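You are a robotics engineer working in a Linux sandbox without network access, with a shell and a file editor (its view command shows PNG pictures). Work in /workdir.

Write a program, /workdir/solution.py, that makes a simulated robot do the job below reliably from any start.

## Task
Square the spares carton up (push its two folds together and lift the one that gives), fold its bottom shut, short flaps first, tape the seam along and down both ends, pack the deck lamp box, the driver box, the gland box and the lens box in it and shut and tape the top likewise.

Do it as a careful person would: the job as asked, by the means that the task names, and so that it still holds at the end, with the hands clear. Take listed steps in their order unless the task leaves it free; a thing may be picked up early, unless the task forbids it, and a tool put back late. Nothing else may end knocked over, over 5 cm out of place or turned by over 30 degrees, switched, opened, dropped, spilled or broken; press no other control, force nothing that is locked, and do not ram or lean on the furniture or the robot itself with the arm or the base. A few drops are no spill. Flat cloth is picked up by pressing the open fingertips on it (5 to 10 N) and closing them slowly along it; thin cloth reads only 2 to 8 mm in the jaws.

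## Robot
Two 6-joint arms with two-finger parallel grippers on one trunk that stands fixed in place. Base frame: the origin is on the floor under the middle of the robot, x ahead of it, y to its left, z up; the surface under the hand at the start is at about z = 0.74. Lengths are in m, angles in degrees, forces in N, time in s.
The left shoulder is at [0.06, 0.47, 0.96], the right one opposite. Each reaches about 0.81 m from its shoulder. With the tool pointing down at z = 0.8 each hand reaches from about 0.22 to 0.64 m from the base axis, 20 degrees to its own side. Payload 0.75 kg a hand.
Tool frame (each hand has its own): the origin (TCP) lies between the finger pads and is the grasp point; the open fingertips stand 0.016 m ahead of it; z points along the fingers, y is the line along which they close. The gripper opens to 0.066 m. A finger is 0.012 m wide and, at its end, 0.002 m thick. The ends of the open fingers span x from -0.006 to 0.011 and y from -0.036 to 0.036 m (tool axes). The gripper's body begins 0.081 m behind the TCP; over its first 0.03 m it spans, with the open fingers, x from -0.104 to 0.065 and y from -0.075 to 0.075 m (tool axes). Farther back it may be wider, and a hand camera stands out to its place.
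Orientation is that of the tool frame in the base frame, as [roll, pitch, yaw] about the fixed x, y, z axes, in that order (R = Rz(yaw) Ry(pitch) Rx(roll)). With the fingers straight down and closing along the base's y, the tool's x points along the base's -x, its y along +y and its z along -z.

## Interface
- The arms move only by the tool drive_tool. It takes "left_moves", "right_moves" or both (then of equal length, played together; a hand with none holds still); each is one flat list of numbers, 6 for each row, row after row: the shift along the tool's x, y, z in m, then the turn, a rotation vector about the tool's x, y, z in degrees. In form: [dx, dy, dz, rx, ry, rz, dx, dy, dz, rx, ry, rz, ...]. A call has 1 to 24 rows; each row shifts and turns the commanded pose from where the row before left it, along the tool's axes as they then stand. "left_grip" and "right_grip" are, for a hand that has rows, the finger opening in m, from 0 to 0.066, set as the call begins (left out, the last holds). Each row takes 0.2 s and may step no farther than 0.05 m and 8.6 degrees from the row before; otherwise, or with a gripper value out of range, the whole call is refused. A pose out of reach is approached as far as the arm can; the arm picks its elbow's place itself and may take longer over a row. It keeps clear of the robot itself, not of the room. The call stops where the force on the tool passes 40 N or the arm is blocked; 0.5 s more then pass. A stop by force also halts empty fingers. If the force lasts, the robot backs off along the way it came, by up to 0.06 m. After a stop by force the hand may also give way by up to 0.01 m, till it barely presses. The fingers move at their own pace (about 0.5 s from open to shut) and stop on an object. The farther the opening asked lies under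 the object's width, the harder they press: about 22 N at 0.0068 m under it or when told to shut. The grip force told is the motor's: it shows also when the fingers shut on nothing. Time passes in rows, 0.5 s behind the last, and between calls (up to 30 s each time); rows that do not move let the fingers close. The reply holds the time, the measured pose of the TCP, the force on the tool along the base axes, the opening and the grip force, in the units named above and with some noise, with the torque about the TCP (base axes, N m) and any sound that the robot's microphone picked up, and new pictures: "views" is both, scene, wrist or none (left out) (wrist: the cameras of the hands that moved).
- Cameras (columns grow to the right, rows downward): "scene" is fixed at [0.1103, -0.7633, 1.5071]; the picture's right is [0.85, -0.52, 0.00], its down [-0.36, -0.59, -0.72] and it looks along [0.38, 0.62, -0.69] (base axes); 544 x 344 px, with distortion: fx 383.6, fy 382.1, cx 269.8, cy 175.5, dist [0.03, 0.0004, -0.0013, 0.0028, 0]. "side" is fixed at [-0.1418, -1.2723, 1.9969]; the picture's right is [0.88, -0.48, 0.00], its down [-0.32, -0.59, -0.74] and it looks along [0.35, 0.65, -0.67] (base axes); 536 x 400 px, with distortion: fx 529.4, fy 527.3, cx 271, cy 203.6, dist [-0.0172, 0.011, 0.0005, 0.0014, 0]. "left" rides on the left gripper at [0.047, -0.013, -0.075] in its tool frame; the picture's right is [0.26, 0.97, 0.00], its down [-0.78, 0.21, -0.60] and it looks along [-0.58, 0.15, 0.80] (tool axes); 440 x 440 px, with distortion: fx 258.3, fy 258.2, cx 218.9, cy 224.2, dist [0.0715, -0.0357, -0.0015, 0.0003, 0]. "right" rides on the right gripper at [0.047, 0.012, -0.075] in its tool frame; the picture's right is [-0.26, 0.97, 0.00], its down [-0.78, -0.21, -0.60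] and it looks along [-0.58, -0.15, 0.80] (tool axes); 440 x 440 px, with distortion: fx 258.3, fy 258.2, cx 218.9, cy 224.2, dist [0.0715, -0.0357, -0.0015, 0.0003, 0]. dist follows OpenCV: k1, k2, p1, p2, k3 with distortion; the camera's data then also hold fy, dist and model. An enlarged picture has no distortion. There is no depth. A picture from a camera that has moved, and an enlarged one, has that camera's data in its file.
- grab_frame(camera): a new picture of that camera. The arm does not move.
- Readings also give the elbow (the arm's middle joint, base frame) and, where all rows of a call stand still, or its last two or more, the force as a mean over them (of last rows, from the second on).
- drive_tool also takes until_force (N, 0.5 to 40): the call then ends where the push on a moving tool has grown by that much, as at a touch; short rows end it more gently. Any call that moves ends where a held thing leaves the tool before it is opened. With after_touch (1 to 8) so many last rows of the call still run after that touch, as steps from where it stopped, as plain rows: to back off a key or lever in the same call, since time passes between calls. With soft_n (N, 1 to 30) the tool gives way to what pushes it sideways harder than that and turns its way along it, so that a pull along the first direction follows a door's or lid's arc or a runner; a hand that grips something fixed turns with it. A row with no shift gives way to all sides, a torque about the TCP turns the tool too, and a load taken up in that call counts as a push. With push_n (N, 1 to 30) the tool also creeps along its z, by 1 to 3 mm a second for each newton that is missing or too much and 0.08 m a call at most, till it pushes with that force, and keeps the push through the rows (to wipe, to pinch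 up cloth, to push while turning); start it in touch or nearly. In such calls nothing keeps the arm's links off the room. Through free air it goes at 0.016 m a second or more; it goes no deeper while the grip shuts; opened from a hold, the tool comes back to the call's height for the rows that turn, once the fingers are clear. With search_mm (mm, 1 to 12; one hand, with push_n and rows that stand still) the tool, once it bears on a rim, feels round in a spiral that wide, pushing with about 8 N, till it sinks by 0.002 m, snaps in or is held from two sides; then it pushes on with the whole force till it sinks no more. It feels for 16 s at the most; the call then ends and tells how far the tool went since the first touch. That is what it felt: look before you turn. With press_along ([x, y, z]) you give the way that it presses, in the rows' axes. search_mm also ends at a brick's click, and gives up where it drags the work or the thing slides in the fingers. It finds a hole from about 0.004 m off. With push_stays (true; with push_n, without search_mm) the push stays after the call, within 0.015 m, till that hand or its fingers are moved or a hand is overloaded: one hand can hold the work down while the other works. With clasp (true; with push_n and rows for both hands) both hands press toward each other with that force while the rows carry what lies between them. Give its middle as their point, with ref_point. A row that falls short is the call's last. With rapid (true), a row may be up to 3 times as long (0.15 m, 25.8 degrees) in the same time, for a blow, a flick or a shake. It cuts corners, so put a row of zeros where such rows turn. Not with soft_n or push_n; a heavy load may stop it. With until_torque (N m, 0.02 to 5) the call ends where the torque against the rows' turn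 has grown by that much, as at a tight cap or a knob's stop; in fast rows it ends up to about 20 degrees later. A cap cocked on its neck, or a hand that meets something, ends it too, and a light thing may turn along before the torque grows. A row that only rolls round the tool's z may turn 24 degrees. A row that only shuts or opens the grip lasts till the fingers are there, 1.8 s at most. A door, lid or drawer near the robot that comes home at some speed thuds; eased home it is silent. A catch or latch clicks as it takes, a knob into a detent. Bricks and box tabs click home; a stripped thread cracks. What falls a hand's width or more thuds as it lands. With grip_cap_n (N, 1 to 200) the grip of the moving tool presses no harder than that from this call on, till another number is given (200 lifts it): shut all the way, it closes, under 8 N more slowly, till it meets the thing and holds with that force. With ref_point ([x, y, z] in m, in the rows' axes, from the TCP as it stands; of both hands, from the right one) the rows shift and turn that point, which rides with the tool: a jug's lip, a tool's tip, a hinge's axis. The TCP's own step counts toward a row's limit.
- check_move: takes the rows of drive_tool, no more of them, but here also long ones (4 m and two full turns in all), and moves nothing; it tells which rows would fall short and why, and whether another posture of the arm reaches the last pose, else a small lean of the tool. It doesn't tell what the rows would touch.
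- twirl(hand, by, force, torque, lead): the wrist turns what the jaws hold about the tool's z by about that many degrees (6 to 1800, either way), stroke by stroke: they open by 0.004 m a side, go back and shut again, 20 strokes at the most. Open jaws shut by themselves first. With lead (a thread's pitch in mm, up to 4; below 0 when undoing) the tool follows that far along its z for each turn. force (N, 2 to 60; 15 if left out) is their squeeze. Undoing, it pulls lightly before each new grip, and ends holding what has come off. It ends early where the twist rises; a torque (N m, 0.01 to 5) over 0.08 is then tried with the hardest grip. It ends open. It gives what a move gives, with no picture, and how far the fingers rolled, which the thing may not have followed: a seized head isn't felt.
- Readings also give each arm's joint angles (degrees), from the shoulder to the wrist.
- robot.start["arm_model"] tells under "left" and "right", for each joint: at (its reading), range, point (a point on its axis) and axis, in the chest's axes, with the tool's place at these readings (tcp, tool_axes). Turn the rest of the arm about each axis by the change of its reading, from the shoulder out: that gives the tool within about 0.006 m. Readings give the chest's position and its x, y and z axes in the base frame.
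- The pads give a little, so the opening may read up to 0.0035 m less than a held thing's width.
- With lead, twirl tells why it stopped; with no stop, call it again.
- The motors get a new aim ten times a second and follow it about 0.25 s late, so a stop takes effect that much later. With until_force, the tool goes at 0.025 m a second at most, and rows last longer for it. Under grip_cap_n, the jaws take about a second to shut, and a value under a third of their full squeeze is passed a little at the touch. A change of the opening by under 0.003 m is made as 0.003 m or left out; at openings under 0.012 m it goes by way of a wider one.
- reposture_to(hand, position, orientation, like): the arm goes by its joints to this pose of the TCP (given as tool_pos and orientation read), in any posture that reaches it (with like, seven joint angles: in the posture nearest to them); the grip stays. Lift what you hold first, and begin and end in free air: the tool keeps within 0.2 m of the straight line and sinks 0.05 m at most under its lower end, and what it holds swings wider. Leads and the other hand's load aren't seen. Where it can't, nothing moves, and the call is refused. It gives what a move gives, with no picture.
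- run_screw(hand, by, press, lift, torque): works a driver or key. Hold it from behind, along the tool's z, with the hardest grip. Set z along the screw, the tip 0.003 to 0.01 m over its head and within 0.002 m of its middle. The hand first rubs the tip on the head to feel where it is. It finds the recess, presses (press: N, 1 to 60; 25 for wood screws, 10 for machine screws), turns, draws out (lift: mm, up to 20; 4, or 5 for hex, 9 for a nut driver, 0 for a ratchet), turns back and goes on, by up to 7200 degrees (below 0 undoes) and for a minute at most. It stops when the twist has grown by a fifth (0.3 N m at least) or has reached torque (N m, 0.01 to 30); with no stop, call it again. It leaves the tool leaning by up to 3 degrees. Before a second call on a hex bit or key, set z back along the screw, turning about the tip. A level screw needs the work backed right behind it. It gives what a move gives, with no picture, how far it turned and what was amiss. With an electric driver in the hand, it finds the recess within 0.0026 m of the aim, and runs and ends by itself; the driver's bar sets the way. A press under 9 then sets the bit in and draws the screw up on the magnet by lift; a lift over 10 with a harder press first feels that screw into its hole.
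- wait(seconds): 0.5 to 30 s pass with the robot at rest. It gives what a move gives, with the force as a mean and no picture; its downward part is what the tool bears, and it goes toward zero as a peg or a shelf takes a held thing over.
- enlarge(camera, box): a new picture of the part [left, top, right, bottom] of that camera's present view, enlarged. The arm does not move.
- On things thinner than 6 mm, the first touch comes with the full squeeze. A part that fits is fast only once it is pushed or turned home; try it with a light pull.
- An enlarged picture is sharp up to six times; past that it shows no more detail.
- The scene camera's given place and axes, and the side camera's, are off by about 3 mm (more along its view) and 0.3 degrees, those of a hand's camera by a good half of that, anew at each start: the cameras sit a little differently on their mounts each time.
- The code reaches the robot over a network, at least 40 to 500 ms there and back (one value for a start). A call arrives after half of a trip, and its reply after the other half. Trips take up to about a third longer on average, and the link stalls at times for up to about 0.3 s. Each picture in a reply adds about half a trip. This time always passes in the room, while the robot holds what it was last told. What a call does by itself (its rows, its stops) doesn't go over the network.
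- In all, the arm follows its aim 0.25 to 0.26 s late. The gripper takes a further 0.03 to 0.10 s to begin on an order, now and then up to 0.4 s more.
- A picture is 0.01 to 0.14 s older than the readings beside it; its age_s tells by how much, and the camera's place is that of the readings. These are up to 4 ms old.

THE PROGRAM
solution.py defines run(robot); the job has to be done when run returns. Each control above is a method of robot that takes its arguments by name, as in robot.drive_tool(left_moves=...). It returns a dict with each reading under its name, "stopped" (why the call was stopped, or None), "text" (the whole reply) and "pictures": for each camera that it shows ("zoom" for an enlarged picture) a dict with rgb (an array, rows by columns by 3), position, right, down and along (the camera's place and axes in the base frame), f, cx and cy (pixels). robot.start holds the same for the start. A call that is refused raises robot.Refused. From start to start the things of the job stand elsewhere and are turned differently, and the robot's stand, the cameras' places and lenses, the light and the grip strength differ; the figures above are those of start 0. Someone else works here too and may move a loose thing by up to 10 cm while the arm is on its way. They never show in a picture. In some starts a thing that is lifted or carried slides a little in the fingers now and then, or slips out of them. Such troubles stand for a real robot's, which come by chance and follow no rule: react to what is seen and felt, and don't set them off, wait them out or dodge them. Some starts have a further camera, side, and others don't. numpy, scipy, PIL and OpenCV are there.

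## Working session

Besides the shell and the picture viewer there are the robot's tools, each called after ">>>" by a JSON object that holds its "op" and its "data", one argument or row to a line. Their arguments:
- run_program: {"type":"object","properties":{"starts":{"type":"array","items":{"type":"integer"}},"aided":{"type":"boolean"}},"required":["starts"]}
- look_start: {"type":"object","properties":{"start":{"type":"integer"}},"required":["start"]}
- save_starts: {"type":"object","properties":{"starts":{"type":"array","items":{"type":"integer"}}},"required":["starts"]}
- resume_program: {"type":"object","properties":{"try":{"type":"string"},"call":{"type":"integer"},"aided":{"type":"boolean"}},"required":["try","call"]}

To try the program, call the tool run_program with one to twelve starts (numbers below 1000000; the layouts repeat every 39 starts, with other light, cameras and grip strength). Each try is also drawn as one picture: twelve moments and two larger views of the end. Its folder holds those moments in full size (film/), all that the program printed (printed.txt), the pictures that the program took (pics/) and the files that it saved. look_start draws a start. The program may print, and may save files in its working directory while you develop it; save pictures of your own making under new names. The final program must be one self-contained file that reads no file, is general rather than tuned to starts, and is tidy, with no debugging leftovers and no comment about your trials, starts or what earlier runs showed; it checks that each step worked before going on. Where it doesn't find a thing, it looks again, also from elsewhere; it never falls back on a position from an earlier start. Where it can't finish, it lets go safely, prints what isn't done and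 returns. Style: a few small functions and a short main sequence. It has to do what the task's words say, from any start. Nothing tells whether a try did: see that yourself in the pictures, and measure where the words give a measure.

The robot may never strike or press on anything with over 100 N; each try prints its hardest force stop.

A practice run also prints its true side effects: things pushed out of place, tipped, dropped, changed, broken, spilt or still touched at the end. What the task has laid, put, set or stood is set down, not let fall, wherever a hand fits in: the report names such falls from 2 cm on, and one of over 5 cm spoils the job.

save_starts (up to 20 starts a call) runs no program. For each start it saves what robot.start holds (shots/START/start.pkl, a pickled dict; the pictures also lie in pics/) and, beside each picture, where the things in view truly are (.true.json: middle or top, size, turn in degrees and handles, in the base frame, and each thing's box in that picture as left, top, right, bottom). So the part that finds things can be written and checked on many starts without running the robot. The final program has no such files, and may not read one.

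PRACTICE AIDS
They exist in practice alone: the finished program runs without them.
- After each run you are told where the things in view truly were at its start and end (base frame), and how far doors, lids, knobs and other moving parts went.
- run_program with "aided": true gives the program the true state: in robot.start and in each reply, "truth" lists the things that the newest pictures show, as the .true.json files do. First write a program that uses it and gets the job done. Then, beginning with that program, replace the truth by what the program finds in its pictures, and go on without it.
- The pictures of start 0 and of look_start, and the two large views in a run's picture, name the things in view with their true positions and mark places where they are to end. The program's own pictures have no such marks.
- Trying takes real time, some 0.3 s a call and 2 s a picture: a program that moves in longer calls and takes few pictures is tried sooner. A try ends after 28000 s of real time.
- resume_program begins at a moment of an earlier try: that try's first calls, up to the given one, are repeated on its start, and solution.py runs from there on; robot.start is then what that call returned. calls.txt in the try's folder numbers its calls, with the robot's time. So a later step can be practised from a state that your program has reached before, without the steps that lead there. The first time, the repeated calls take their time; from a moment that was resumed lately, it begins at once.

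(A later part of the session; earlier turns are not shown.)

>>> {"op": "run_program", "data": {
  "starts": [26,38,0,13,14],
  "aided": true
}}

```text
start 26: the program ran to its end; ended at 937 s after 444 calls; force stops 0; side effects: none; picture: runs/076_start26/film.png
truly, at the start (base frame, m): spares carton middle [0.273, -0.207, 0.742], turned -85.0 degrees; deck lamp box middle [0.318, 0.05, 0.761], turned 29.0 degrees; spares carton inside top [0.228, -0.21, 0.818], turned -85.0 degrees; driver box middle [0.52, 0.09, 0.755], turned -2.0 degrees; gland box middle [0.232, 0.228, 0.756], turned -76.0 degrees; lens box middle [0.444, 0.016, 0.753], turned -167.0 degrees; leaflet middle [0.56, -0.253, 0.873], turned -97.0 degrees; spares carton back top flap middle [0.374, -0.349, 0.751], turned to 0.0 degrees (shut 90.0, open 0.0); spares carton front top flap middle [0.361, -0.199, 0.742], turned to 0.0 degrees (shut 90.0, open 0.0); spares carton back wall middle [0.285, -0.356, 0.751], turned to 178.0 degrees (shut 90.0, open 0.0); spares carton left top flap middle [0.355, -0.165, 0.748], turned to 0.0 degrees (shut 90.0, open 0.0); spares carton right top flap middle [0.373, -0.384, 0.744], turned to -0.0 degrees (shut 90.0, open 0.0); spares carton left wall middle [0.27, -0.172, 0.748], turned to 2.0 degrees (shut 90.0, open 0.0); spares carton back bottom flap middle [0.197, -0.363, 0.751], turned to 0.0 degrees (shut 90.0, open 0.0); spares carton front bottom flap middle [0.184, -0.214, 0.742], turned to 0.0 degrees (shut 90.0, open 0.0); spares carton left bottom flap middle [0.185, -0.179, 0.748], turned to 0.0 degrees (shut 90.0, open 0.0)
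truly, at the end (base frame, m): spares carton middle [0.384, -0.091, 0.792], turned -68.0 degrees; deck lamp box middle [0.341, -0.08, 0.767], turned 22.0 degrees; spares carton inside top [0.313, -0.12, 0.748], turned -68.0 degrees; gland box middle [0.274, -0.113, 0.762], turned -68.0 degrees; lens box middle [0.311, -0.036, 0.76], turned -159.0 degrees; spares carton left top flap middle [0.285, -0.052, 0.839], turned to 90.0 degrees (shut 90.0, open 0.0); spares carton left wall middle [0.27, -0.017, 0.792], turned to 89.8 degrees (shut 90.0, open 0.0); red tape gun middle [0.404, -0.579, 0.769], turned 6.0 degrees; spares carton back top flap middle [0.277, -0.135, 0.843], turned to 89.9 degrees (shut 90.0, open 0.0); spares carton front top flap middle [0.348, -0.106, 0.843], turned to 90.3 degrees (shut 90.0, open 0.0); spares carton back wall middle [0.241, -0.15, 0.792], turned to 90.2 degrees (shut 90.0, open 0.0); spares carton left bottom flap middle [0.285, -0.052, 0.745], turned to 89.7 degrees (shut 90.0, open 0.0); spares carton right top flap middle [0.34, -0.189, 0.839], turned to 90.0 degrees (shut 90.0, open 0.0); spares carton back bottom flap middle [0.277, -0.135, 0.742], turned to 90.0 degrees (shut 90.0, open 0.0); spares carton right wall middle [0.355, -0.224, 0.792], turned to 89.8 degrees (shut 90.0, open 0.0)
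truly, parts that move: spares carton back top flap turns from 90 (shut) to 0 (open) degrees: 0 at the start, -0.5 to 90.3 on the way, 89.9 at the end; spares carton front top flap turns from 90 (shut) to 0 (open) degrees: 0 at the start, -1.1 to 90.3 on the way, 90.3 at the end; spares carton back wall turns from 90 (shut) to 0 (open) degrees: 178 at the start, 45 to 178 on the way, 90.2 at the end; spares carton left top flap turns from 90 (shut) to 0 (open) degrees: 0 at the start, -12.5 to 144 on the way, 90 at the end; spares carton right top flap turns from 90 (shut) to 0 (open) degrees: -0 at the start, -13.2 to 143.2 on the way, 90 at the end; spares carton left wall turns from 90 (shut) to 0 (open) degrees: 2 at the start, 2 to 135 on the way, 89.8 at the end; spares carton back bottom flap turns from 90 (shut) to 0 (open) degrees: 0 at the start, 0 to 90.3 on the way, 90 at the end; spares carton front bottom flap turns from 90 (shut) to 0 (open) degrees: 0 at the start, 0 to 90.3 on the way, 90 at the end

start 38: the program ran to its end; ended at 881 s after 503 calls; force stops 0; side effects: none; picture: runs/076_start38/film.png
truly, at the start (base frame, m): spares carton middle [0.396, -0.298, 0.742], turned -109.0 degrees; deck lamp box middle [0.509, -0.122, 0.761], turned -151.0 degrees; spares carton inside top [0.354, -0.283, 0.818], turned -109.0 degrees; driver box middle [0.353, 0.03, 0.755], turned -166.0 degrees; gland box middle [0.22, 0.06, 0.756], turned -149.0 degrees; lens box middle [0.546, -0.049, 0.753], turned -3.0 degrees; spares carton back top flap middle [0.431, -0.468, 0.751], turned to 0.0 degrees (shut 90.0, open 0.0); spares carton back wall middle [0.347, -0.439, 0.751], turned to 178.0 degrees (shut 90.0, open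 0.0); spares carton front top flap middle [0.48, -0.327, 0.742], turned to 0.0 degrees (shut 90.0, open 0.0); spares carton left top flap middle [0.487, -0.292, 0.748], turned to 0.0 degrees (shut 90.0, open 0.0); leaflet middle [0.714, -0.35, 0.873], turned -90.0 degrees; red tape gun middle [0.354, -0.686, 0.769], turned 10.0 degrees; spares carton left wall middle [0.407, -0.264, 0.748], turned to 2.0 degrees (shut 90.0, open 0.0); spares carton back bottom flap middle [0.263, -0.41, 0.751], turned to 0.0 degrees (shut 90.0, open 0.0); spares carton left bottom flap middle [0.327, -0.237, 0.748], turned to 0.0 degrees (shut 90.0, open 0.0); spares carton front bottom flap middle [0.312, -0.269, 0.742], turned to 0.0 degrees (shut 90.0, open 0.0)
truly, at the end (base frame, m): spares carton middle [0.384, -0.081, 0.792], turned -67.0 degrees; deck lamp box middle [0.341, -0.071, 0.767], turned -158.0 degrees; spares carton inside top [0.313, -0.111, 0.748], turned -67.0 degrees; driver box middle [0.355, -0.134, 0.762], turned -157.0 degrees; gland box middle [0.278, -0.105, 0.762], turned 113.0 degrees; lens box middle [0.311, -0.028, 0.76], turned 22.0 degrees; spares carton left top flap middle [0.284, -0.043, 0.839], turned to 90.0 degrees (shut 90.0, open 0.0); spares carton left wall middle [0.269, -0.008, 0.792], turned to 89.8 degrees (shut 90.0, open 0.0); red tape gun middle [0.342, -0.694, 0.769], turned 8.0 degrees; spares carton back top flap middle [0.278, -0.127, 0.843], turned to 90.0 degrees (shut 90.0, open 0.0); spares carton front top flap middle [0.349, -0.096, 0.843], turned to 90.3 degrees (shut 90.0, open 0.0); spares carton back wall middle [0.243, -0.142, 0.792], turned to 90.2 degrees (shut 90.0, open 0.0); spares carton left bottom flap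 middle [0.284, -0.043, 0.745], turned to 89.7 degrees (shut 90.0, open 0.0); spares carton back bottom flap middle [0.278, -0.127, 0.742], turned to 90.0 degrees (shut 90.0, open 0.0); spares carton front bottom flap middle [0.349, -0.096, 0.742], turned to 90.0 degrees (shut 90.0, open 0.0); spares carton right wall middle [0.357, -0.214, 0.792], turned to 89.8 degrees (shut 90.0, open 0.0)
truly, parts that move: spares carton back top flap turns from 90 (shut) to 0 (open) degrees: 0 at the start, -0.4 to 90.3 on the way, 90 at the end; spares carton back wall turns from 90 (shut) to 0 (open) degrees: 178 at the start, 45 to 178 on the way, 90.2 at the end; spares carton front top flap turns from 90 (shut) to 0 (open) degrees: 0 at the start, -1.4 to 90.3 on the way, 90.3 at the end; spares carton left top flap turns from 90 (shut) to 0 (open) degrees: 0 at the start, -10.3 to 140.4 on the way, 90 at the end; spares carton left wall turns from 90 (shut) to 0 (open) degrees: 2 at the start, 2 to 135 on the way, 89.8 at the end; spares carton back bottom flap turns from 90 (shut) to 0 (open) degrees: 0 at the start, 0 to 90.3 on the way, 90 at the end; spares carton left bottom flap turns from 90 (shut) to 0 (open) degrees: 0 at the start, -9.8 to 141 on the way, 89.7 at the end; spares carton front bottom flap turns from 90 (shut) to 0 (open) degrees: 0 at the start, 0 to 90.3 on the way, 90 at the end

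start 0: the program ran to its end; ended at 859 s after 510 calls; force stops 0; side effects: none; picture: runs/076_start0/film.png
truly, at the start (base frame, m): spares carton middle [0.434, -0.234, 0.742], turned -100.0 degrees; deck lamp box middle [0.365, -0.034, 0.761], turned -167.0 degrees; spares carton inside top [0.39, -0.227, 0.818], turned -100.0 degrees; driver box middle [0.467, -0.026, 0.755], turned -89.0 degrees; gland box middle [0.399, 0.186, 0.756], turned -107.0 degrees; lens box middle [0.571, 0.065, 0.753], turned -167.0 degrees; spares carton left bottom flap middle [0.356, -0.185, 0.748], turned to 0.0 degrees (shut 90.0, open 0.0); spares carton front bottom flap middle [0.346, -0.219, 0.742], turned to 0.0 degrees (shut 90.0, open 0.0); spares carton left wall middle [0.439, -0.2, 0.748], turned to 2.0 degrees (shut 90.0, open 0.0); spares carton back bottom flap middle [0.321, -0.367, 0.751], turned to 0.0 degrees (shut 90.0, open 0.0); spares carton back wall middle [0.409, -0.382, 0.751], turned to 178.0 degrees (shut 90.0, open 0.0); spares carton right bottom flap middle [0.319, -0.402, 0.744], turned to -0.0 degrees (shut 90.0, open 0.0); spares carton left top flap middle [0.523, -0.214, 0.748], turned to 0.0 degrees (shut 90.0, open 0.0); spares carton front top flap middle [0.521, -0.249, 0.742], turned to 0.0 degrees (shut 90.0, open 0.0); spares carton right wall middle [0.403, -0.417, 0.744], turned to 2.0 degrees (shut 90.0, open 0.0); spares carton back top flap middle [0.496, -0.397, 0.751], turned to 0.0 degrees (shut 90.0, open 0.0)
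truly, at the end (base frame, m): spares carton middle [0.281, -0.134, 0.866], turned -61.0 degrees; deck lamp box middle [0.458, 0.291, 0.761], turned -179.0 degrees; spares carton inside top [0.348, -0.097, 0.911], turned -61.0 degrees; driver box middle [0.379, 0.294, 0.755], turned -89.0 degrees; gland box middle [0.3, 0.291, 0.756], turned 180.0 degrees; lens box middle [0.543, 0.293, 0.753], turned 90.0 degrees; spares carton left bottom flap middle [0.313, -0.033, 0.913], turned to 90.0 degrees (shut 90.0, open 0.0); spares carton left wall middle [0.295, 0.0, 0.866], turned to 89.5 degrees (shut 90.0, open 0.0); spares carton front bottom flap middle [0.315, -0.116, 0.917], turned to 90.2 degrees (shut 90.0, open 0.0); spares carton right bottom flap middle [0.385, -0.162, 0.913], turned to 90.0 degrees (shut 90.0, open 0.0); spares carton back bottom flap middle [0.383, -0.08, 0.917], turned to 90.3 degrees (shut 90.0, open 0.0); spares carton right wall middle [0.403, -0.196, 0.866], turned to 89.5 degrees (shut 90.0, open 0.0); spares carton left top flap middle [0.295, 0.0, 0.782], turned to 0.0 degrees (shut 90.0, open 0.0); spares carton back wall middle [0.416, -0.061, 0.866], turned to 90.5 degrees (shut 90.0, open 0.0); spares carton front top flap middle [0.282, -0.134, 0.778], turned to 0.5 degrees (shut 90.0, open 0.0); spares carton right top flap middle [0.403, -0.196, 0.782], turned to 0.0 degrees (shut 90.0, open 0.0)
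truly, parts that move: spares carton left bottom flap turns from 90 (shut) to 0 (open) degrees: 0 at the start, -10.2 to 143.4 on the way, 90 at the end; spares carton front bottom flap turns from 90 (shut) to 0 (open) degrees: 0 at the start, 0 to 90.3 on the way, 90.2 at the end; spares carton left wall turns from 90 (shut) to 0 (open) degrees: 2 at the start, 2 to 135 on the way, 89.5 at the end; spares carton back bottom flap turns from 90 (shut) to 0 (open) degrees: 0 at the start, 0 to 90.3 on the way, 90.3 at the end; spares carton back wall turns from 90 (shut) to 0 (open) degrees: 178 at the start, 45 to 178 on the way, 90.5 at the end; spares carton right bottom flap turns from 90 (shut) to 0 (open) degrees: -0 at the start, -12 to 141.8 on the way, 90 at the end; spares carton left top flap turns from 90 (shut) to 0 (open) degrees: 0 at the start, 0 to 0 on the way, 0 at the end; spares carton front top flap turns from 90 (shut) to 0 (open) degrees: 0 at the start, -0.8 to 1.3 on the way, 0.5 at the end
Broke off: the tape didn't take.
Broke off: the tape didn't take.
Broke off: the tape didn't take.
Broke off: the tape didn't take.

start 13: the program ran to its end; ended at 997 s after 517 calls; force stops 0; side effects: none; picture: runs/076_start13/film.png
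truly, at the start (base frame, m): spares carton middle [0.454, -0.168, 0.742], turned -104.0 degrees; deck lamp box middle [0.461, 0.046, 0.761], turned 52.0 degrees; spares carton inside top [0.411, -0.157, 0.818], turned -104.0 degrees; driver box middle [0.535, 0.142, 0.755], turned 24.0 degrees; gland box middle [0.43, 0.14, 0.756], turned -88.0 degrees; lens box middle [0.658, 0.187, 0.753], turned -123.0 degrees; spares carton back bottom flap middle [0.331, -0.291, 0.751], turned to 0.0 degrees (shut 90.0, open 0.0); spares carton back wall middle [0.417, -0.313, 0.751], turned to 178.0 degrees (shut 90.0, open 0.0); spares carton front bottom flap middle [0.368, -0.146, 0.742], turned to 0.0 degrees (shut 90.0, open 0.0); spares carton right wall middle [0.408, -0.347, 0.744], turned to 2.0 degrees (shut 90.0, open 0.0); spares carton left bottom flap middle [0.381, -0.113, 0.748], turned to 0.0 degrees (shut 90.0, open 0.0); spares carton left wall middle [0.463, -0.134, 0.748], turned to 2.0 degrees (shut 90.0, open 0.0); spares carton back top flap middle [0.503, -0.335, 0.751], turned to 0.0 degrees (shut 90.0, open 0.0); spares carton right top flap middle [0.49, -0.368, 0.744], turned to -0.0 degrees (shut 90.0, open 0.0); spares carton front top flap middle [0.54, -0.19, 0.742], turned to 0.0 degrees (shut 90.0, open 0.0); spares carton left top flap middle [0.545, -0.155, 0.748], turned to 0.0 degrees (shut 90.0, open 0.0)
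truly, at the end (base frame, m): spares carton middle [0.318, -0.135, 0.866], turned -57.0 degrees; deck lamp box middle [0.511, 0.288, 0.761], turned 0.0 degrees; spares carton inside top [0.383, -0.093, 0.911], turned -57.0 degrees; driver box middle [0.348, 0.29, 0.755], turned -90.0 degrees; gland box middle [0.429, 0.289, 0.756], turned 180.0 degrees; lens box middle [0.59, 0.293, 0.753], turned 90.0 degrees; spares carton left bottom flap middle [0.343, -0.031, 0.913], turned to 90.0 degrees (shut 90.0, open 0.0); spares carton left wall middle [0.322, 0.001, 0.866], turned to 89.9 degrees (shut 90.0, open 0.0); spares carton front bottom flap middle [0.35, -0.114, 0.917], turned to 90.1 degrees (shut 90.0, open 0.0); spares carton right bottom flap middle [0.423, -0.155, 0.913], turned to 90.0 degrees (shut 90.0, open 0.0); spares carton back bottom flap middle [0.415, -0.072, 0.917], turned to 90.3 degrees (shut 90.0, open 0.0); spares carton right wall middle [0.444, -0.187, 0.866], turned to 89.9 degrees (shut 90.0, open 0.0); spares carton back wall middle [0.448, -0.051, 0.866], turned to 90.1 degrees (shut 90.0, open 0.0); spares carton left top flap middle [0.322, 0.001, 0.782], turned to 0.0 degrees (shut 90.0, open 0.0); spares carton front top flap middle [0.318, -0.135, 0.778], turned to -0.2 degrees (shut 90.0, open 0.0); spares carton right top flap middle [0.443, -0.187, 0.782], turned to -0.0 degrees (shut 90.0, open 0.0)
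truly, parts that move: spares carton back bottom flap turns from 90 (shut) to 0 (open) degrees: 0 at the start, 0 to 90.3 on the way, 90.3 at the end; spares carton back wall turns from 90 (shut) to 0 (open) degrees: 178 at the start, 45 to 178 on the way, 90.1 at the end; spares carton front bottom flap turns from 90 (shut) to 0 (open) degrees: 0 at the start, 0 to 90.3 on the way, 90.1 at the end; spares carton right wall turns from 90 (shut) to 0 (open) degrees: 2 at the start, 2 to 135 on the way, 89.9 at the end; spares carton left bottom flap turns from 90 (shut) to 0 (open) degrees: 0 at the start, -10.9 to 140.9 on the way, 90 at the end; spares carton left wall turns from 90 (shut) to 0 (open) degrees: 2 at the start, 2 to 135 on the way, 89.9 at the end; spares carton back top flap turns from 90 (shut) to 0 (open) degrees: 0 at the start, 0 to 1.5 on the way, 0.6 at the end; spares carton right top flap turns from 90 (shut) to 0 (open) degrees: -0 at the start, -0 to -0 on the way, -0 at the end
Broke off: the fingers missed the deck lamp box.
Broke off: the tape didn't take.
Broke off: a move was cut short (stopped in row 1 (right hand): the arm was blocked; the commanded pose is now the measured one).

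start 14: the program ran to its end; ended at 502 s after 270 calls; force stops 0; side effects: none; picture: runs/076_start14/film.png
truly, at the start (base frame, m): spares carton middle [0.386, -0.14, 0.742], turned -53.0 degrees; deck lamp box middle [0.598, 0.063, 0.761], turned 60.0 degrees; spares carton inside top [0.35, -0.166, 0.818], turned -53.0 degrees; driver box middle [0.596, -0.051, 0.755], turned -23.0 degrees; gland box middle [0.398, 0.214, 0.756], turned 122.0 degrees; lens box middle [0.497, 0.059, 0.753], turned 24.0 degrees; spares carton back wall middle [0.475, -0.26, 0.751], turned to 178.0 degrees (shut 90.0, open 0.0); spares carton back bottom flap middle [0.404, -0.313, 0.751], turned to 0.0 degrees (shut 90.0, open 0.0); spares carton front bottom flap middle [0.315, -0.192, 0.742], turned to 0.0 degrees (shut 90.0, open 0.0); spares carton left wall middle [0.365, -0.111, 0.748], turned to 2.0 degrees (shut 90.0, open 0.0); spares carton left bottom flap middle [0.297, -0.162, 0.748], turned to 0.0 degrees (shut 90.0, open 0.0); spares carton right bottom flap middle [0.428, -0.339, 0.744], turned to -0.0 degrees (shut 90.0, open 0.0); spares carton back top flap middle [0.547, -0.207, 0.751], turned to 0.0 degrees (shut 90.0, open 0.0); spares carton front top flap middle [0.457, -0.087, 0.742], turned to 0.0 degrees (shut 90.0, open 0.0); spares carton left top flap middle [0.433, -0.061, 0.748], turned to 0.0 degrees (shut 90.0, open 0.0); red tape gun middle [0.52, -0.571, 0.769], turned 31.0 degrees
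truly, at the end (base frame, m): spares carton middle [0.291, -0.144, 0.866], turned -59.0 degrees; deck lamp box middle [0.379, 0.28, 0.761], turned 0.0 degrees; spares carton inside top [0.357, -0.104, 0.911], turned -59.0 degrees; driver box middle [0.539, 0.284, 0.755], turned -89.0 degrees; gland box middle [0.297, 0.278, 0.756], turned 0.0 degrees; lens box middle [0.458, 0.28, 0.753], turned -90.0 degrees; red tape gun middle [0.539, -0.572, 0.769], turned 31.0 degrees; spares carton left bottom flap middle [0.318, -0.037, 0.914], turned to 88.8 degrees (shut 90.0, open 0.0); spares carton left wall middle [0.297, -0.005, 0.866], turned to 92.4 degrees (shut 90.0, open 0.0); spares carton back bottom flap middle [0.393, -0.074, 0.94], turned to 53.3 degrees (shut 90.0, open 0.0); spares carton front bottom flap middle [0.317, -0.128, 0.94], turned to 53.1 degrees (shut 90.0, open 0.0); spares carton back wall middle [0.419, -0.059, 0.866], turned to 87.6 degrees (shut 90.0, open 0.0); spares carton left top flap middle [0.297, -0.006, 0.782], turned to 0.2 degrees (shut 90.0, open 0.0); thumb screw middle [0.804, -0.761, 0.757], turned 130.0 degrees; spares carton right bottom flap middle [0.392, -0.165, 0.914], turned to 88.8 degrees (shut 90.0, open 0.0); thumb screw middle [0.804, -0.803, 0.757], turned 46.0 degrees
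truly, parts that move: spares carton back wall turns from 90 (shut) to 0 (open) degrees: 178 at the start, 45 to 178 on the way, 87.6 at the end; spares carton back bottom flap turns from 90 (shut) to 0 (open) degrees: 0 at the start, 0 to 90.3 on the way, 53.3 at the end; spares carton front bottom flap turns from 90 (shut) to 0 (open) degrees: 0 at the start, 0 to 90.3 on the way, 53.1 at the end; spares carton left wall turns from 90 (shut) to 0 (open) degrees: 2 at the start, 2 to 135 on the way, 92.4 at the end; spares carton left bottom flap turns from 90 (shut) to 0 (open) degrees: 0 at the start, -11.4 to 142.7 on the way, 88.8 at the end; spares carton right bottom flap turns from 90 (shut) to 0 (open) degrees: -0 at the start, -11.5 to 144.9 on the way, 88.8 at the end; spares carton back top flap turns from 90 (shut) to 0 (open) degrees: 0 at the start, -0.2 to 1.4 on the way, 0.5 at the end; spares carton front top flap turns from 90 (shut) to 0 (open) degrees: 0 at the start, 0 to 1.5 on the way, 1 at the end
Broke off: a move was cut short (stopped in row 11 (right hand): the held thing left the tool; the commanded pose is now the measured one).
```

```bash
cd /workdir; ls runs | tail -8; wc -l dev/*.py; cat dev/mk.sh; cat dev/l.sh
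```

```text
075_start26
075_start38
075_start7
076_start0
076_start13
076_start14
076_start26
076_start38
    89 dev/aid.py
    99 dev/aid_072.py
   138 dev/base.py
    22 dev/body.py
   105 dev/chk.py
   395 dev/core.py
   377 dev/core_074.py
    88 dev/dbg.py
   225 dev/find.py
   202 dev/find_074.py
    25 dev/fit.py
    12 dev/grid.py
   140 dev/job.py
   121 dev/job_074.py
    67 dev/kin.py
    27 dev/lab.py
    30 dev/lay.py
     6 dev/looks.py
    30 dev/main.py
   442 dev/old_steps.py
   165 dev/sight.py
   433 dev/steps.py
   343 dev/steps_070.py
   397 dev/steps_072.py
   403 dev/steps_074.py
   141 dev/survey.py
    61 dev/things.py
    22 dev/vis.py
  4605 total
#!/bin/bash
cd /workdir; (cat dev/core.py dev/sight.py dev/survey.py dev/things.py dev/find.py dev/steps.py dev/job.py dev/dbg.py dev/aid.py; cat) > solution.py; python3 -m py_compile solution.py
#!/bin/bash
# l.sh run start [from-pattern]
f=/workdir/runs/$1_start$2/log.txt; sed -n "/${3:-==}/,\$p" $f | grep -v "heard: rip" | awk '/box#/{ if ($0 ~ /NONE/ || $0 !~ /q0\.[89]|q1\./ || $0 ~ /err \[-?[0-9][0-9][0-9]?,-?[0-9][0-9]/) print; next} {print}' | sed 's/File "solution.py", line [0-9]*, in //g; s/(the readings are.*one//; s/the commanded pose is now the measured one//' | cut -c1-230
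```

```bash
cd /workdir; cat dev/core.py dev/job.py dev/main.py
```

```text
import copy
import itertools
from contextlib import suppress
from functools import partial

import cv2
import numpy as np
from scipy import ndimage
from scipy.optimize import least_squares
from scipy.spatial.transform import Rotation

HANDS = ("left", "right")
TABLE = 0.74
OPEN = 0.066
TIP = 0.016


class Failed(Exception):
    """A step could not be done."""


# ---------------------------------------------------------------- geometry

def vec(*values):
    return np.array(values, float)


X, Y, Z = np.eye(3)


def sin(angle):
    return np.sin(np.radians(angle))


def cos(angle):
    return np.cos(np.radians(angle))


def wrap(angle, period=360):
    return (angle + period / 2) % period - period / 2


def norm(v):
    return float(np.linalg.norm(v))


def unit(v):
    return v / norm(v)


def heading(angle):
    return vec(cos(angle), sin(angle), 0)


def azimuth(v):
    return float(np.degrees(np.arctan2(v[1], v[0])))


def spin(rotvec):
    """Rotation matrix of a rotation vector in degrees."""
    return cv2.Rodrigues(np.radians(np.asarray(rotvec, float)))[0]


def turn_of(matrix):
    return np.degrees(Rotation.from_matrix(matrix).as_rotvec())


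def aim(az, el, roll=0):
    """Tool axes for fingers that point along azimuth az, el below the horizon."""
    return spin(Z * az) @ spin(Y * (90 + el)) @ spin(Z * roll)


def tips(point, axes):
    """Tool pose that has the middle of the fingertips at the point."""
    return point - TIP * axes[:, 2], axes


def moved(pose, shift):
    return pose[0] + shift, pose[1]


def up(pose, height):
    return moved(pose, Z * height)


def steps_between(a, b, step, turn):
    return int(max(norm(b[0] - a[0]) / step, norm(turn_of(a[1].T @ b[1])) / turn)) + 1


def blend(a, b, count):
    turn = turn_of(a[1].T @ b[1])
    return [(a[0] + (b[0] - a[0]) * i / count, a[1] @ spin(turn * i / count))
            for i in range(1, count + 1)]


# -------------------------------------------------------------- kinematics

SHOULDER = {"left": vec(0.06, 0.47, 0.96), "right": vec(0.06, -0.47, 0.96)}
MIRROR = {"left": -1, "right": 1}
UPPER_ARM, FOREARM, HAND = vec(0.05955, 0, 0.3), 0.3, 0.1997
JOINT_LOW = vec(-175, -104, 2, -175, -105, -175)
JOINT_HIGH = vec(175, 70, 178, 175, 126, 175)
REACH, BODY_EDGE = 0.598, vec(0.18, 0.83)
HAND_CORNERS = np.array(list(itertools.product((-0.025, 0.045), (-0.062, 0.062), (-0.075, -0.05, -0.025))))
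SAG = vec(0, 0.205, 0.12, 0.9, 0.4, 0.9)
PLAY = vec(0.17, 0.24, 0.14, 0.18, 0.27, 0.18)
PLAY_PER_LOAD = vec(0, 0.125, 0.07, 0, 0, 0)


def chain(hand, q):
    """Elbow, wrist and tool positions and the axes of forearm, wrist and tool."""
    side = MIRROR[hand]
    upper = spin(Z * side * q[0]) @ spin(Y * q[1])
    fore = upper @ spin(Y * q[2])
    rolled = fore @ spin(Z * side * q[3])
    tool = rolled @ spin(Y * q[4]) @ spin(Z * side * q[5])
    elbow = SHOULDER[hand] + upper @ UPPER_ARM
    wrist = elbow + fore[:, 2] * FOREARM
    return elbow, wrist, wrist + tool[:, 2] * HAND, fore, rolled, tool


def forward(hand, q):
    parts = chain(hand, q)
    return parts[2], parts[5]


def stretch(hand, pose):
    return norm(pose[0] - pose[1][:, 2] * HAND - SHOULDER[hand])


def postures(hand, pose):
    """The two sets of joint angles that reach a pose, or none."""
    side, upper, span = MIRROR[hand], norm(UPPER_ARM), stretch(hand, pose)
    if not 0.15 < span < REACH:
        return []
    d = pose[0] - pose[1][:, 2] * HAND - SHOULDER[hand]
    crank = np.arctan2(UPPER_ARM[0], UPPER_ARM[2])
    lift = np.arccos((upper ** 2 + span ** 2 - FOREARM ** 2) / (2 * upper * span))
    bend = np.arccos((span ** 2 - upper ** 2 - FOREARM ** 2) / (2 * upper * FOREARM))
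    q1, q2, q3 = np.degrees([np.arctan2(d[1], d[0]),
                             np.arctan2(np.hypot(d[0], d[1]), d[2]) - lift - crank, bend + crank])
    m = (spin(Z * q1) @ spin(Y * (q2 + q3))).T @ pose[1]
    q4, q5, q6 = np.degrees([np.arctan2(m[1, 2], m[0, 2]), np.arccos(np.clip(m[2, 2], -1, 1)),
                             np.arctan2(m[2, 1], -m[2, 0])])
    return [vec(side * q1, q2, q3, side * q4, q5, side * q6),
            vec(side * q1, q2, q3, side * wrap(q4 + 180), -q5, side * wrap(q6 + 180))]


def nearest_posture(hand, pose, last):
    options = [last + wrap(q - last) for q in postures(hand, pose)]
    return min(options, key=lambda q: np.abs(q - last).sum()) if options else None


def leeway(hand, poses, q):
    """Degrees that the joints keep from their ends, and from a flip, along the poses."""
    least = min((q - JOINT_LOW).min(), (JOINT_HIGH - q).min())
    for a, b in zip(poses, poses[1:]):
        for pose in blend(a, b, steps_between(a, b, 0.02, 4)):
            last, q = q, nearest_posture(hand, pose, q)
            if q is None:
                return -360
            least = min(least, (q - JOINT_LOW).min(), (JOINT_HIGH - q).min(), 30 - np.abs(q - last).max())
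    return least


def best_posture(hand, poses):
    """Leeway and joint angles at the first pose from which the others follow best."""
    options = [(leeway(hand, poses, q), q) for q in postures(hand, poses[0])]
    return max(options, default=(-360, None), key=lambda o: min(o[0], 15) - 0.01 * np.abs(o[1][[3, 5]]).sum())


def within_reach(hand, poses):
    """Whether the arm can follow the poses, with its hand clear of the robot's own front edge."""
    corners = np.concatenate([point + HAND_CORNERS @ axes.T for point, axes in poses])
    return (max(stretch(hand, pose) for pose in poses) < REACH - 0.008 and best_posture(hand, poses)[0] > 4
            and np.hypot(*np.maximum(corners[:, ::2] - BODY_EDGE, 0).T).min() > 0.02)


def gravity(hand, q, load):
    """Torque of the arm's weight and its load (kg, place in the tool) about each joint."""
    elbow, wrist, point, fore, rolled, tool = chain(hand, q)
    side, root = MIRROR[hand], SHOULDER[hand]
    masses = [((root + elbow) / 2, 0.8, 2), ((elbow + wrist) / 2, 0.6, 3),
              (wrist + 0.075 * tool[:, 2], 0.9, 6), (point + tool @ load[1], load[0], 6)]
    axes = [(root, Z), (root, fore[:, 1]), (elbow, fore[:, 1]), (wrist, side * fore[:, 2]),
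            (wrist, rolled[:, 1]), (wrist, side * tool[:, 2])]
    return vec(*[sum(9.81 * mass * (axis[1] * (at - on)[0] - axis[0] * (at - on)[1])
                     for at, mass, joints in masses if j < joints) for j, (on, axis) in enumerate(axes)])


# ------------------------------------------------------------------ motion

NO_LOAD = (0.0, vec(0, 0, 0))
HOME = {"left": (vec(0.33, 0.28, 1.0), aim(-40, 80)), "right": (vec(0.33, -0.36, 1.0), aim(20, 80))}


class Arm:
    """Where an arm is meant to be, and the command that gets it there despite sag and friction."""

    def __init__(self, hand, reading):
        self.hand, self.errors = hand, np.zeros(12)
        self.load, self.taken_from = NO_LOAD, None
        self.reset(reading)

    def reset(self, reading):
        """Start anew from the readings; the command is only a guess until the next move by the joints."""
        self.q, self.way, self.sure = joints_in(reading, self.hand) + self.errors[:6], np.zeros(6), False
        self.sent = self.command(self.truly(reading), self.q)

    def truly(self, reading):
        return corrected(self.hand, joints_in(reading, self.hand), self.errors, pose_in(reading, self.hand))

    def command(self, pose, q=None):
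        q = nearest_posture(self.hand, pose, self.q) if q is None else q
        if q is None:
            raise Failed(f"a place is out of the {self.hand} arm's reach")
        self.way = np.clip(self.way + (q - self.q) / 0.06, -1, 1)
        self.goal, self.q = pose, q
        torque = gravity(self.hand, q, self.load)
        lead = self.way * (PLAY + PLAY_PER_LOAD * np.abs(torque)) - SAG * torque
        return moved(forward(self.hand, q + lead - self.errors[:6]), -self.errors[6:9])

    def row_to(self, pose):
        point, axes = self.sent
        self.sent = pose
        return [float(v) for v in (*(axes.T @ (pose[0] - point)), *turn_of(axes.T @ pose[1]))]


def pose_in(reading, hand):
    return (vec(*reading[hand + "_tool_pos"]),
            Rotation.from_euler("xyz", reading[hand + "_orientation"], degrees=True).as_matrix())


def joints_in(reading, hand):
    return np.delete(reading[hand + "_joint angles"], 2)


def corrected(hand, q, errors, pose):
    """Where something on the hand truly is, given the errors of the joints' zeros and of the arm's place."""
    read, true = forward(hand, q), forward(hand, q + errors[:6])
    turn = true[1] @ read[1].T
    return true[0] + errors[6:9] + turn @ (pose[0] - read[0]), turn @ pose[1]


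class Rig:
    """Both arms, moved through poses in the base frame."""

    def __init__(self, robot):
        self.robot, self.reading, self.heard = robot, robot.start, ""
        self.arms = {hand: Arm(hand, robot.start) for hand in HANDS}

    def call(self, name, **arguments):
        self.reading = getattr(self.robot, name)(**arguments)
        self.heard += "".join(line for line in self.reading["text"].splitlines() if "heard" in line)
        return self.reading

    def goal(self, hand):
        return self.arms[hand].goal

    def at(self, hand):
        return self.arms[hand].truly(self.reading)

    def force(self, hand):
        return vec(*self.reading[hand + "_ft_force"])

    def width(self, hand):
        return self.reading[hand + "_width"]

    def holds(self, hand):
        return self.arms[hand].taken_from is not None and self.width(hand) > 0.015

    def release(self, hand, width=OPEN):
        self.arms[hand].load, self.arms[hand].taken_from = NO_LOAD, None
        self.grip(**{hand: width})

    def check(self, *hands):
        """Fail if the last call didn't run to its end; the hands then start anew from where they are."""
        if self.reading["stopped"] or "out of reach" in self.reading["text"]:
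            for hand in HANDS if self.reading["stopped"] else hands:
                self.arms[hand].reset(self.reading)
            raise Failed(f"a move was cut short ({self.reading['stopped'] or 'out of reach'})")

    def rows_to(self, commands):
        count = max(steps_between(self.arms[hand].sent, pose, 0.049, 8.5) for hand, pose in commands.items())
        legs = {hand: blend(self.arms[hand].sent, pose, count) for hand, pose in commands.items()}
        return [{hand: self.arms[hand].row_to(leg[i]) for hand, leg in legs.items()} for i in range(count)]

    def play(self, rows, **extra):
        for i in range(0, len(rows), 24):
            self.call("drive_tool", **{hand + "_moves": [v for row in rows[i:i + 24] for v in row[hand]]
                                       for hand in rows[0]}, **extra)
            self.check(*rows[0])

    def move(self, step=0.04, turn=7.5, rest=0, grips=None, squeeze=None, **paths):
        """Take the named hands through their poses together."""
        paths, rows = {hand: path if isinstance(path, list) else [path] for hand, path in paths.items()}, []
        for hand, path in paths.items():
            if leeway(hand, [self.goal(hand)] + path, self.arms[hand].q) == -360:
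                raise Failed(f"a place is out of the {hand} arm's reach")
        for i in range(max(map(len, paths.values()))):
            ends = {hand: path[min(i, len(path) - 1)] for hand, path in paths.items()}
            count = max(steps_between(self.goal(hand), end, step, turn) for hand, end in ends.items())
            for poses in zip(*[blend(self.goal(hand), end, count) for hand, end in ends.items()]):
                rows += self.rows_to({hand: self.arms[hand].command(pose) for hand, pose in zip(ends, poses)})
        self.play(rows + [{hand: [0.0] * 6 for hand in paths}] * rest, **({"grip_cap_n": squeeze} if squeeze else {}),
                  **{hand + "_grip": width for hand, width in (grips or {}).items()})

    def shift(self, step=0.04, **shifts):
        self.move(step=step, **{hand: moved(self.goal(hand), by) for hand, by in shifts.items()})

    def grip(self, squeeze=200, **widths):
        self.move(rest=2 if squeeze == 200 else 6, grips=widths, squeeze=squeeze, **{hand: self.goal(hand) for hand in widths})

    def settle(self, tolerance=0.002, **poses):
        """Take out what the readings still show between the hands and these poses."""
        for _ in range(2):
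            errors = {hand: pose[0] - self.at(hand)[0] for hand, pose in poses.items()}
            errors = {hand: np.clip(e, -0.015, 0.015) for hand, e in errors.items() if norm(e) > tolerance}
            if errors:
                self.shift(**errors)

    def strain(self, hand):
        """How hard the hand bears down, by its force or by how far it is held up; 1 is a firm touch."""
        return vec(self.force(hand)[2] / 8, (self.at(hand)[0][2] - self.goal(hand)[0][2]) / 0.005)

    def bear(self, **paths):
        """Take the hands through their poses, as much higher or lower as makes them bear on what is there."""
        self.move(step=0.012, **{hand: up(path[0], 0.009) for hand, path in paths.items()})
        lifts, free = dict.fromkeys(paths, 0.0065), {hand: self.strain(hand) for hand in paths}
        for poses in zip(*paths.values()):
            while True:
                self.move(step=0.02, turn=4, **{hand: up(pose, lifts[hand]) for hand, pose in zip(paths, poses)})
                strains = {hand: (self.strain(hand) - free[hand]).max() for hand in paths}
                light = [hand for hand in paths if strains[hand] < 1 and lifts[hand] > -0.016]
                lifts = {hand: lift + (-0.0025 if hand in light else 0.0025 * (strains[hand] > 2.2)) for hand, lift in lifts.items()}
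                if not light:
                    break

    def push_along(self, **paths):
        """Take the hands through their poses against a resistance, leading them by as much as they lag."""
        leads = dict.fromkeys(paths, 0.0)
        for i in range(1, len(paths["right"])):
            ways = {hand: unit(path[i][0] - path[i - 1][0]) for hand, path in paths.items()}
            for _ in range(3):
                self.move(step=0.012, turn=4, **{hand: moved(paths[hand][i], leads[hand] * way) for hand, way in ways.items()})
                lags = {hand: (paths[hand][i][0] - self.at(hand)[0]) @ way for hand, way in ways.items()}
                lags = {hand: lag if norm(self.force(hand)) < 19 else min(lag, 0) for hand, lag in lags.items()}
                leads = {hand: np.clip(leads[hand] + np.clip(lag, -0.004, 0.008), 0, 0.035) for hand, lag in lags.items()}
                if max(lags.values()) < 0.004:
                    break

    def swing(self, hand, q):
        """Go by the joints to these angles; in halves where the way is too curved."""
        ahead = copy.copy(self.arms[hand])
        ahead.sent = ahead.command(forward(hand, q), q)
        angles = Rotation.from_matrix(ahead.sent[1]).as_euler("xyz", degrees=True)
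        try:
            self.call("reposture_to", hand=hand, position=ahead.sent[0].tolist(),
                      orientation=angles.tolist(), like=np.insert(q, 2, 0).tolist())
        except self.robot.Refused:
            if np.abs(q - self.arms[hand].q).max() < 20:
                raise Failed(f"the {hand} arm can't get to a place") from None
            self.swing(hand, (q + self.arms[hand].q) / 2)
            return self.swing(hand, q)
        ahead.sure, self.arms[hand] = True, ahead
        self.check(hand)

    def reposture(self, hand, *poses):
        """Go by the joints to the first pose, in the posture that suits the others."""
        q = best_posture(hand, poses)[1]
        if q is None:
            raise Failed(f"a place is out of the {hand} arm's reach")
        self.swing(hand, q)

    def travel(self, **paths):
        """Take the hands through free air to their first poses, ready to follow the others."""
        straight = {hand: path[0] for hand, path in paths.items() if self.arms[hand].sure
                    and leeway(hand, [self.goal(hand), *path], self.arms[hand].q) > min(8, best_posture(hand, path)[0] - 1)}
        for hand in paths:
            if hand not in straight:
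                self.reposture(hand, *paths[hand])
        if straight:
            self.move(**straight)

    def go_home(self, *hands):
        for hand in hands:
            self.travel(**{hand: [HOME[hand]]})

    def look(self, camera):
        """A new picture, with its camera where it truly is."""
        view = View(self.robot.grab_frame(camera=camera)["pictures"][camera])
        if camera in HANDS:
            view.mount(camera, joints_in(self.reading, camera))
            view.correct(self.arms[camera].errors)
        return view


# ----------------------------------------------------------------- the job

def clear_hands(rig):
    """Draw the hands back and up, and put what they still hold back where it was taken from."""
    for hand in HANDS:
        with suppress(Failed):
            if not rig.holds(hand):
                rig.release(hand, min(rig.width(hand) + 0.012, OPEN))
    for hand in HANDS:
        point, axes = rig.at(hand)
        with suppress(Failed):
            if point[2] < 1.05:
                back = (point - 0.03 * axes[:, 2], axes)
                rig.move(**{hand: [back, up(back, 0.15)]}, step=0.02)
    if rig.holds("left"):
        set_box_down(rig, rig.arms["left"].taken_from)
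    if rig.holds("right"):
        return_gun(rig)


def tried(rig, step, *arguments):
    """What the step gives; None, and the hands clear, if it broke off."""
    try:
        return step(rig, *arguments)
    except Failed as trouble:
        print(f"Broke off: {trouble}.")
        clear_hands(rig)
        return None


def park_boxes(rig, places):
    """Clear the table's middle; the boxes are looked for anew after any trouble, and at the end."""
    for _ in range(10):
        boxes = find_boxes(rig, BOXES)
        waiting = [name for name in boxes if boxes[name][1] < PARKING_Y - 0.035]
        if not waiting:
            return
        for name in sorted(waiting, key=lambda name: (box_grasp(name, boxes[name]) is None, -boxes[name][1])):
            boxes[name] = tried(rig, park, name, boxes, places)
            if boxes[name] is None:
                break
    raise Failed("the boxes couldn't be put aside")


def open_up(rig, flat, place):
    carton = flat
    for _ in range(8):
        if carton.shear < -75:
            carton = flat = see_flat(rig, flat)
            if not flat.near(place, (0.014, 0.025, 7)):
                tried(rig, drag_flat, flat, place)
                flat = Carton(LYING, *place, -90)
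                continue
        tried(rig, square_up, carton)
        carton = see_carton(rig, *[Carton(LYING, *carton.place, shear) for shear in (0, -40, -70, -86)])
        if abs(carton.shear) < 12:
            return carton
    raise Failed("the carton couldn't be squared up")


def turn_over(rig, carton, *places):
    """Give the carton a quarter turn for each place."""
    first = carton.stance
    for _ in range(len(places) + 3):
        place = places[carton.stance - first]
        tried(rig, tumble, carton, place)
        carton = see_carton(rig, Carton(carton.stance + 1, *place), carton)
        if carton.stance == first + len(places):
            return carton
    raise Failed("the carton couldn't be turned over")


def bring(rig, carton, place, slack=1):
    for _ in range(5):
        if carton.near(place, slack * vec(0.012, 0.02, 3)):
            return carton
        tried(rig, slide if max(carton.flaps[:2]) < 20 else partial(tumble, turn=0), carton, place)
        carton = see_carton(rig, Carton(carton.stance, *place, 0, *carton.flaps), carton)
    raise Failed("the carton couldn't be slid into place")


def fold_shut(rig, carton, place):
    """Fold the short flaps, then the long ones, till those lean in far enough for one hand to hold them both."""
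    for tries in range(7):
        carton = bring(rig, carton, place, 2 if max(carton.flaps) > 20 else 1)
        short, long = carton.flaps[:2], carton.flaps[2:]
        if min(long) > 42 - tries:
            return carton
        if min(short) < 65 and max(long) < 20:
            tried(rig, fold_short_flaps, carton)
            carton = see_carton(rig, carton.folded(85, 0), carton.folded(40, 0))
        else:
            tried(rig, fold_long_flaps, carton)
            carton = see_carton(rig, carton.folded(85, 45), carton.folded(85, 15))
    raise Failed("the flaps couldn't be folded shut")


def tidy_gun(rig, homes):
    """See that the gun lies where it was found."""
    for _ in range(4):
        if steps_between(on_gun(find_gun(rig)), homes[0], 0.022, 13) == 1:
            return
        tried(rig, take_gun, homes)
        if rig.holds("right"):
            tried(rig, return_gun)
    raise Failed("the tape gun couldn't be put back")


def tape(rig, carton, place):
    homes = []
    for _ in range(5):
        tried(rig, take_gun, homes)
        if rig.holds("right"):
            tried(rig, lay_tape, carton)
            carton = see_carton(rig, carton.folded(88, 90), carton.folded(85, 45))
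            if is_taped(carton):
                tidy_gun(rig, homes)
                return carton
            carton = fold_shut(rig, carton, place)
    raise Failed("the seam couldn't be taped")


def pack_boxes(rig, carton, places):
    rig.go_home("right")
    missing = list(BOXES)
    for _ in range(3):
        for name in missing:
            for _ in range(5):
                boxes = find_boxes(rig, [name], carton)
                if name in boxes and packing_grasp(name, boxes[name]) is None:
                    tried(rig, park, name, find_boxes(rig, missing[missing.index(name):], carton) | boxes, places)
                elif name not in boxes or tried(rig, pack, name, boxes[name], carton):
                    break
        inside = boxes_inside(rig, carton)
        missing, carton = [name for name in BOXES if name not in inside], see_carton(rig, carton)
        if not missing:
            return carton
    raise Failed(f"the {' and the '.join(missing)} couldn't be packed")


PARTS = ("squaring the carton up", "shutting its bottom", "taping its bottom", "packing the boxes",
         "shutting its top", "taping its top")


def job(rig):
    """The whole job; yields after each of its parts."""
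    flat = Carton(LYING, *calibrate(rig) + (0, 0, 90), -90)
    places = Places(find_table_edge(rig))
    park_boxes(rig, places)
    yield (carton := open_up(rig, flat, places.squaring))
    carton = turn_over(rig, carton, places.bottom_up)
    yield (carton := fold_shut(rig, carton, places.taping))
    yield (carton := tape(rig, carton, places.taping))
    carton = turn_over(rig, carton, places.on_side, places.upright)
    yield (carton := pack_boxes(rig, bring(rig, carton, places.packing), places))
    yield (carton := fold_shut(rig, carton, places.taping))
    yield tape(rig, carton, places.taping)


def run(robot):
    rig, done = Rig(robot), 0
    try:
        for done, _ in enumerate(job(rig), 1):
            print(f"Done: {PARTS[done - 1]}.")
    except (Failed, robot.Refused) as trouble:
        print(f"Gave up: {trouble}. Not done: {', '.join(PARTS[done:])}.")
        with suppress(Failed, robot.Refused):
            clear_hands(rig)
```

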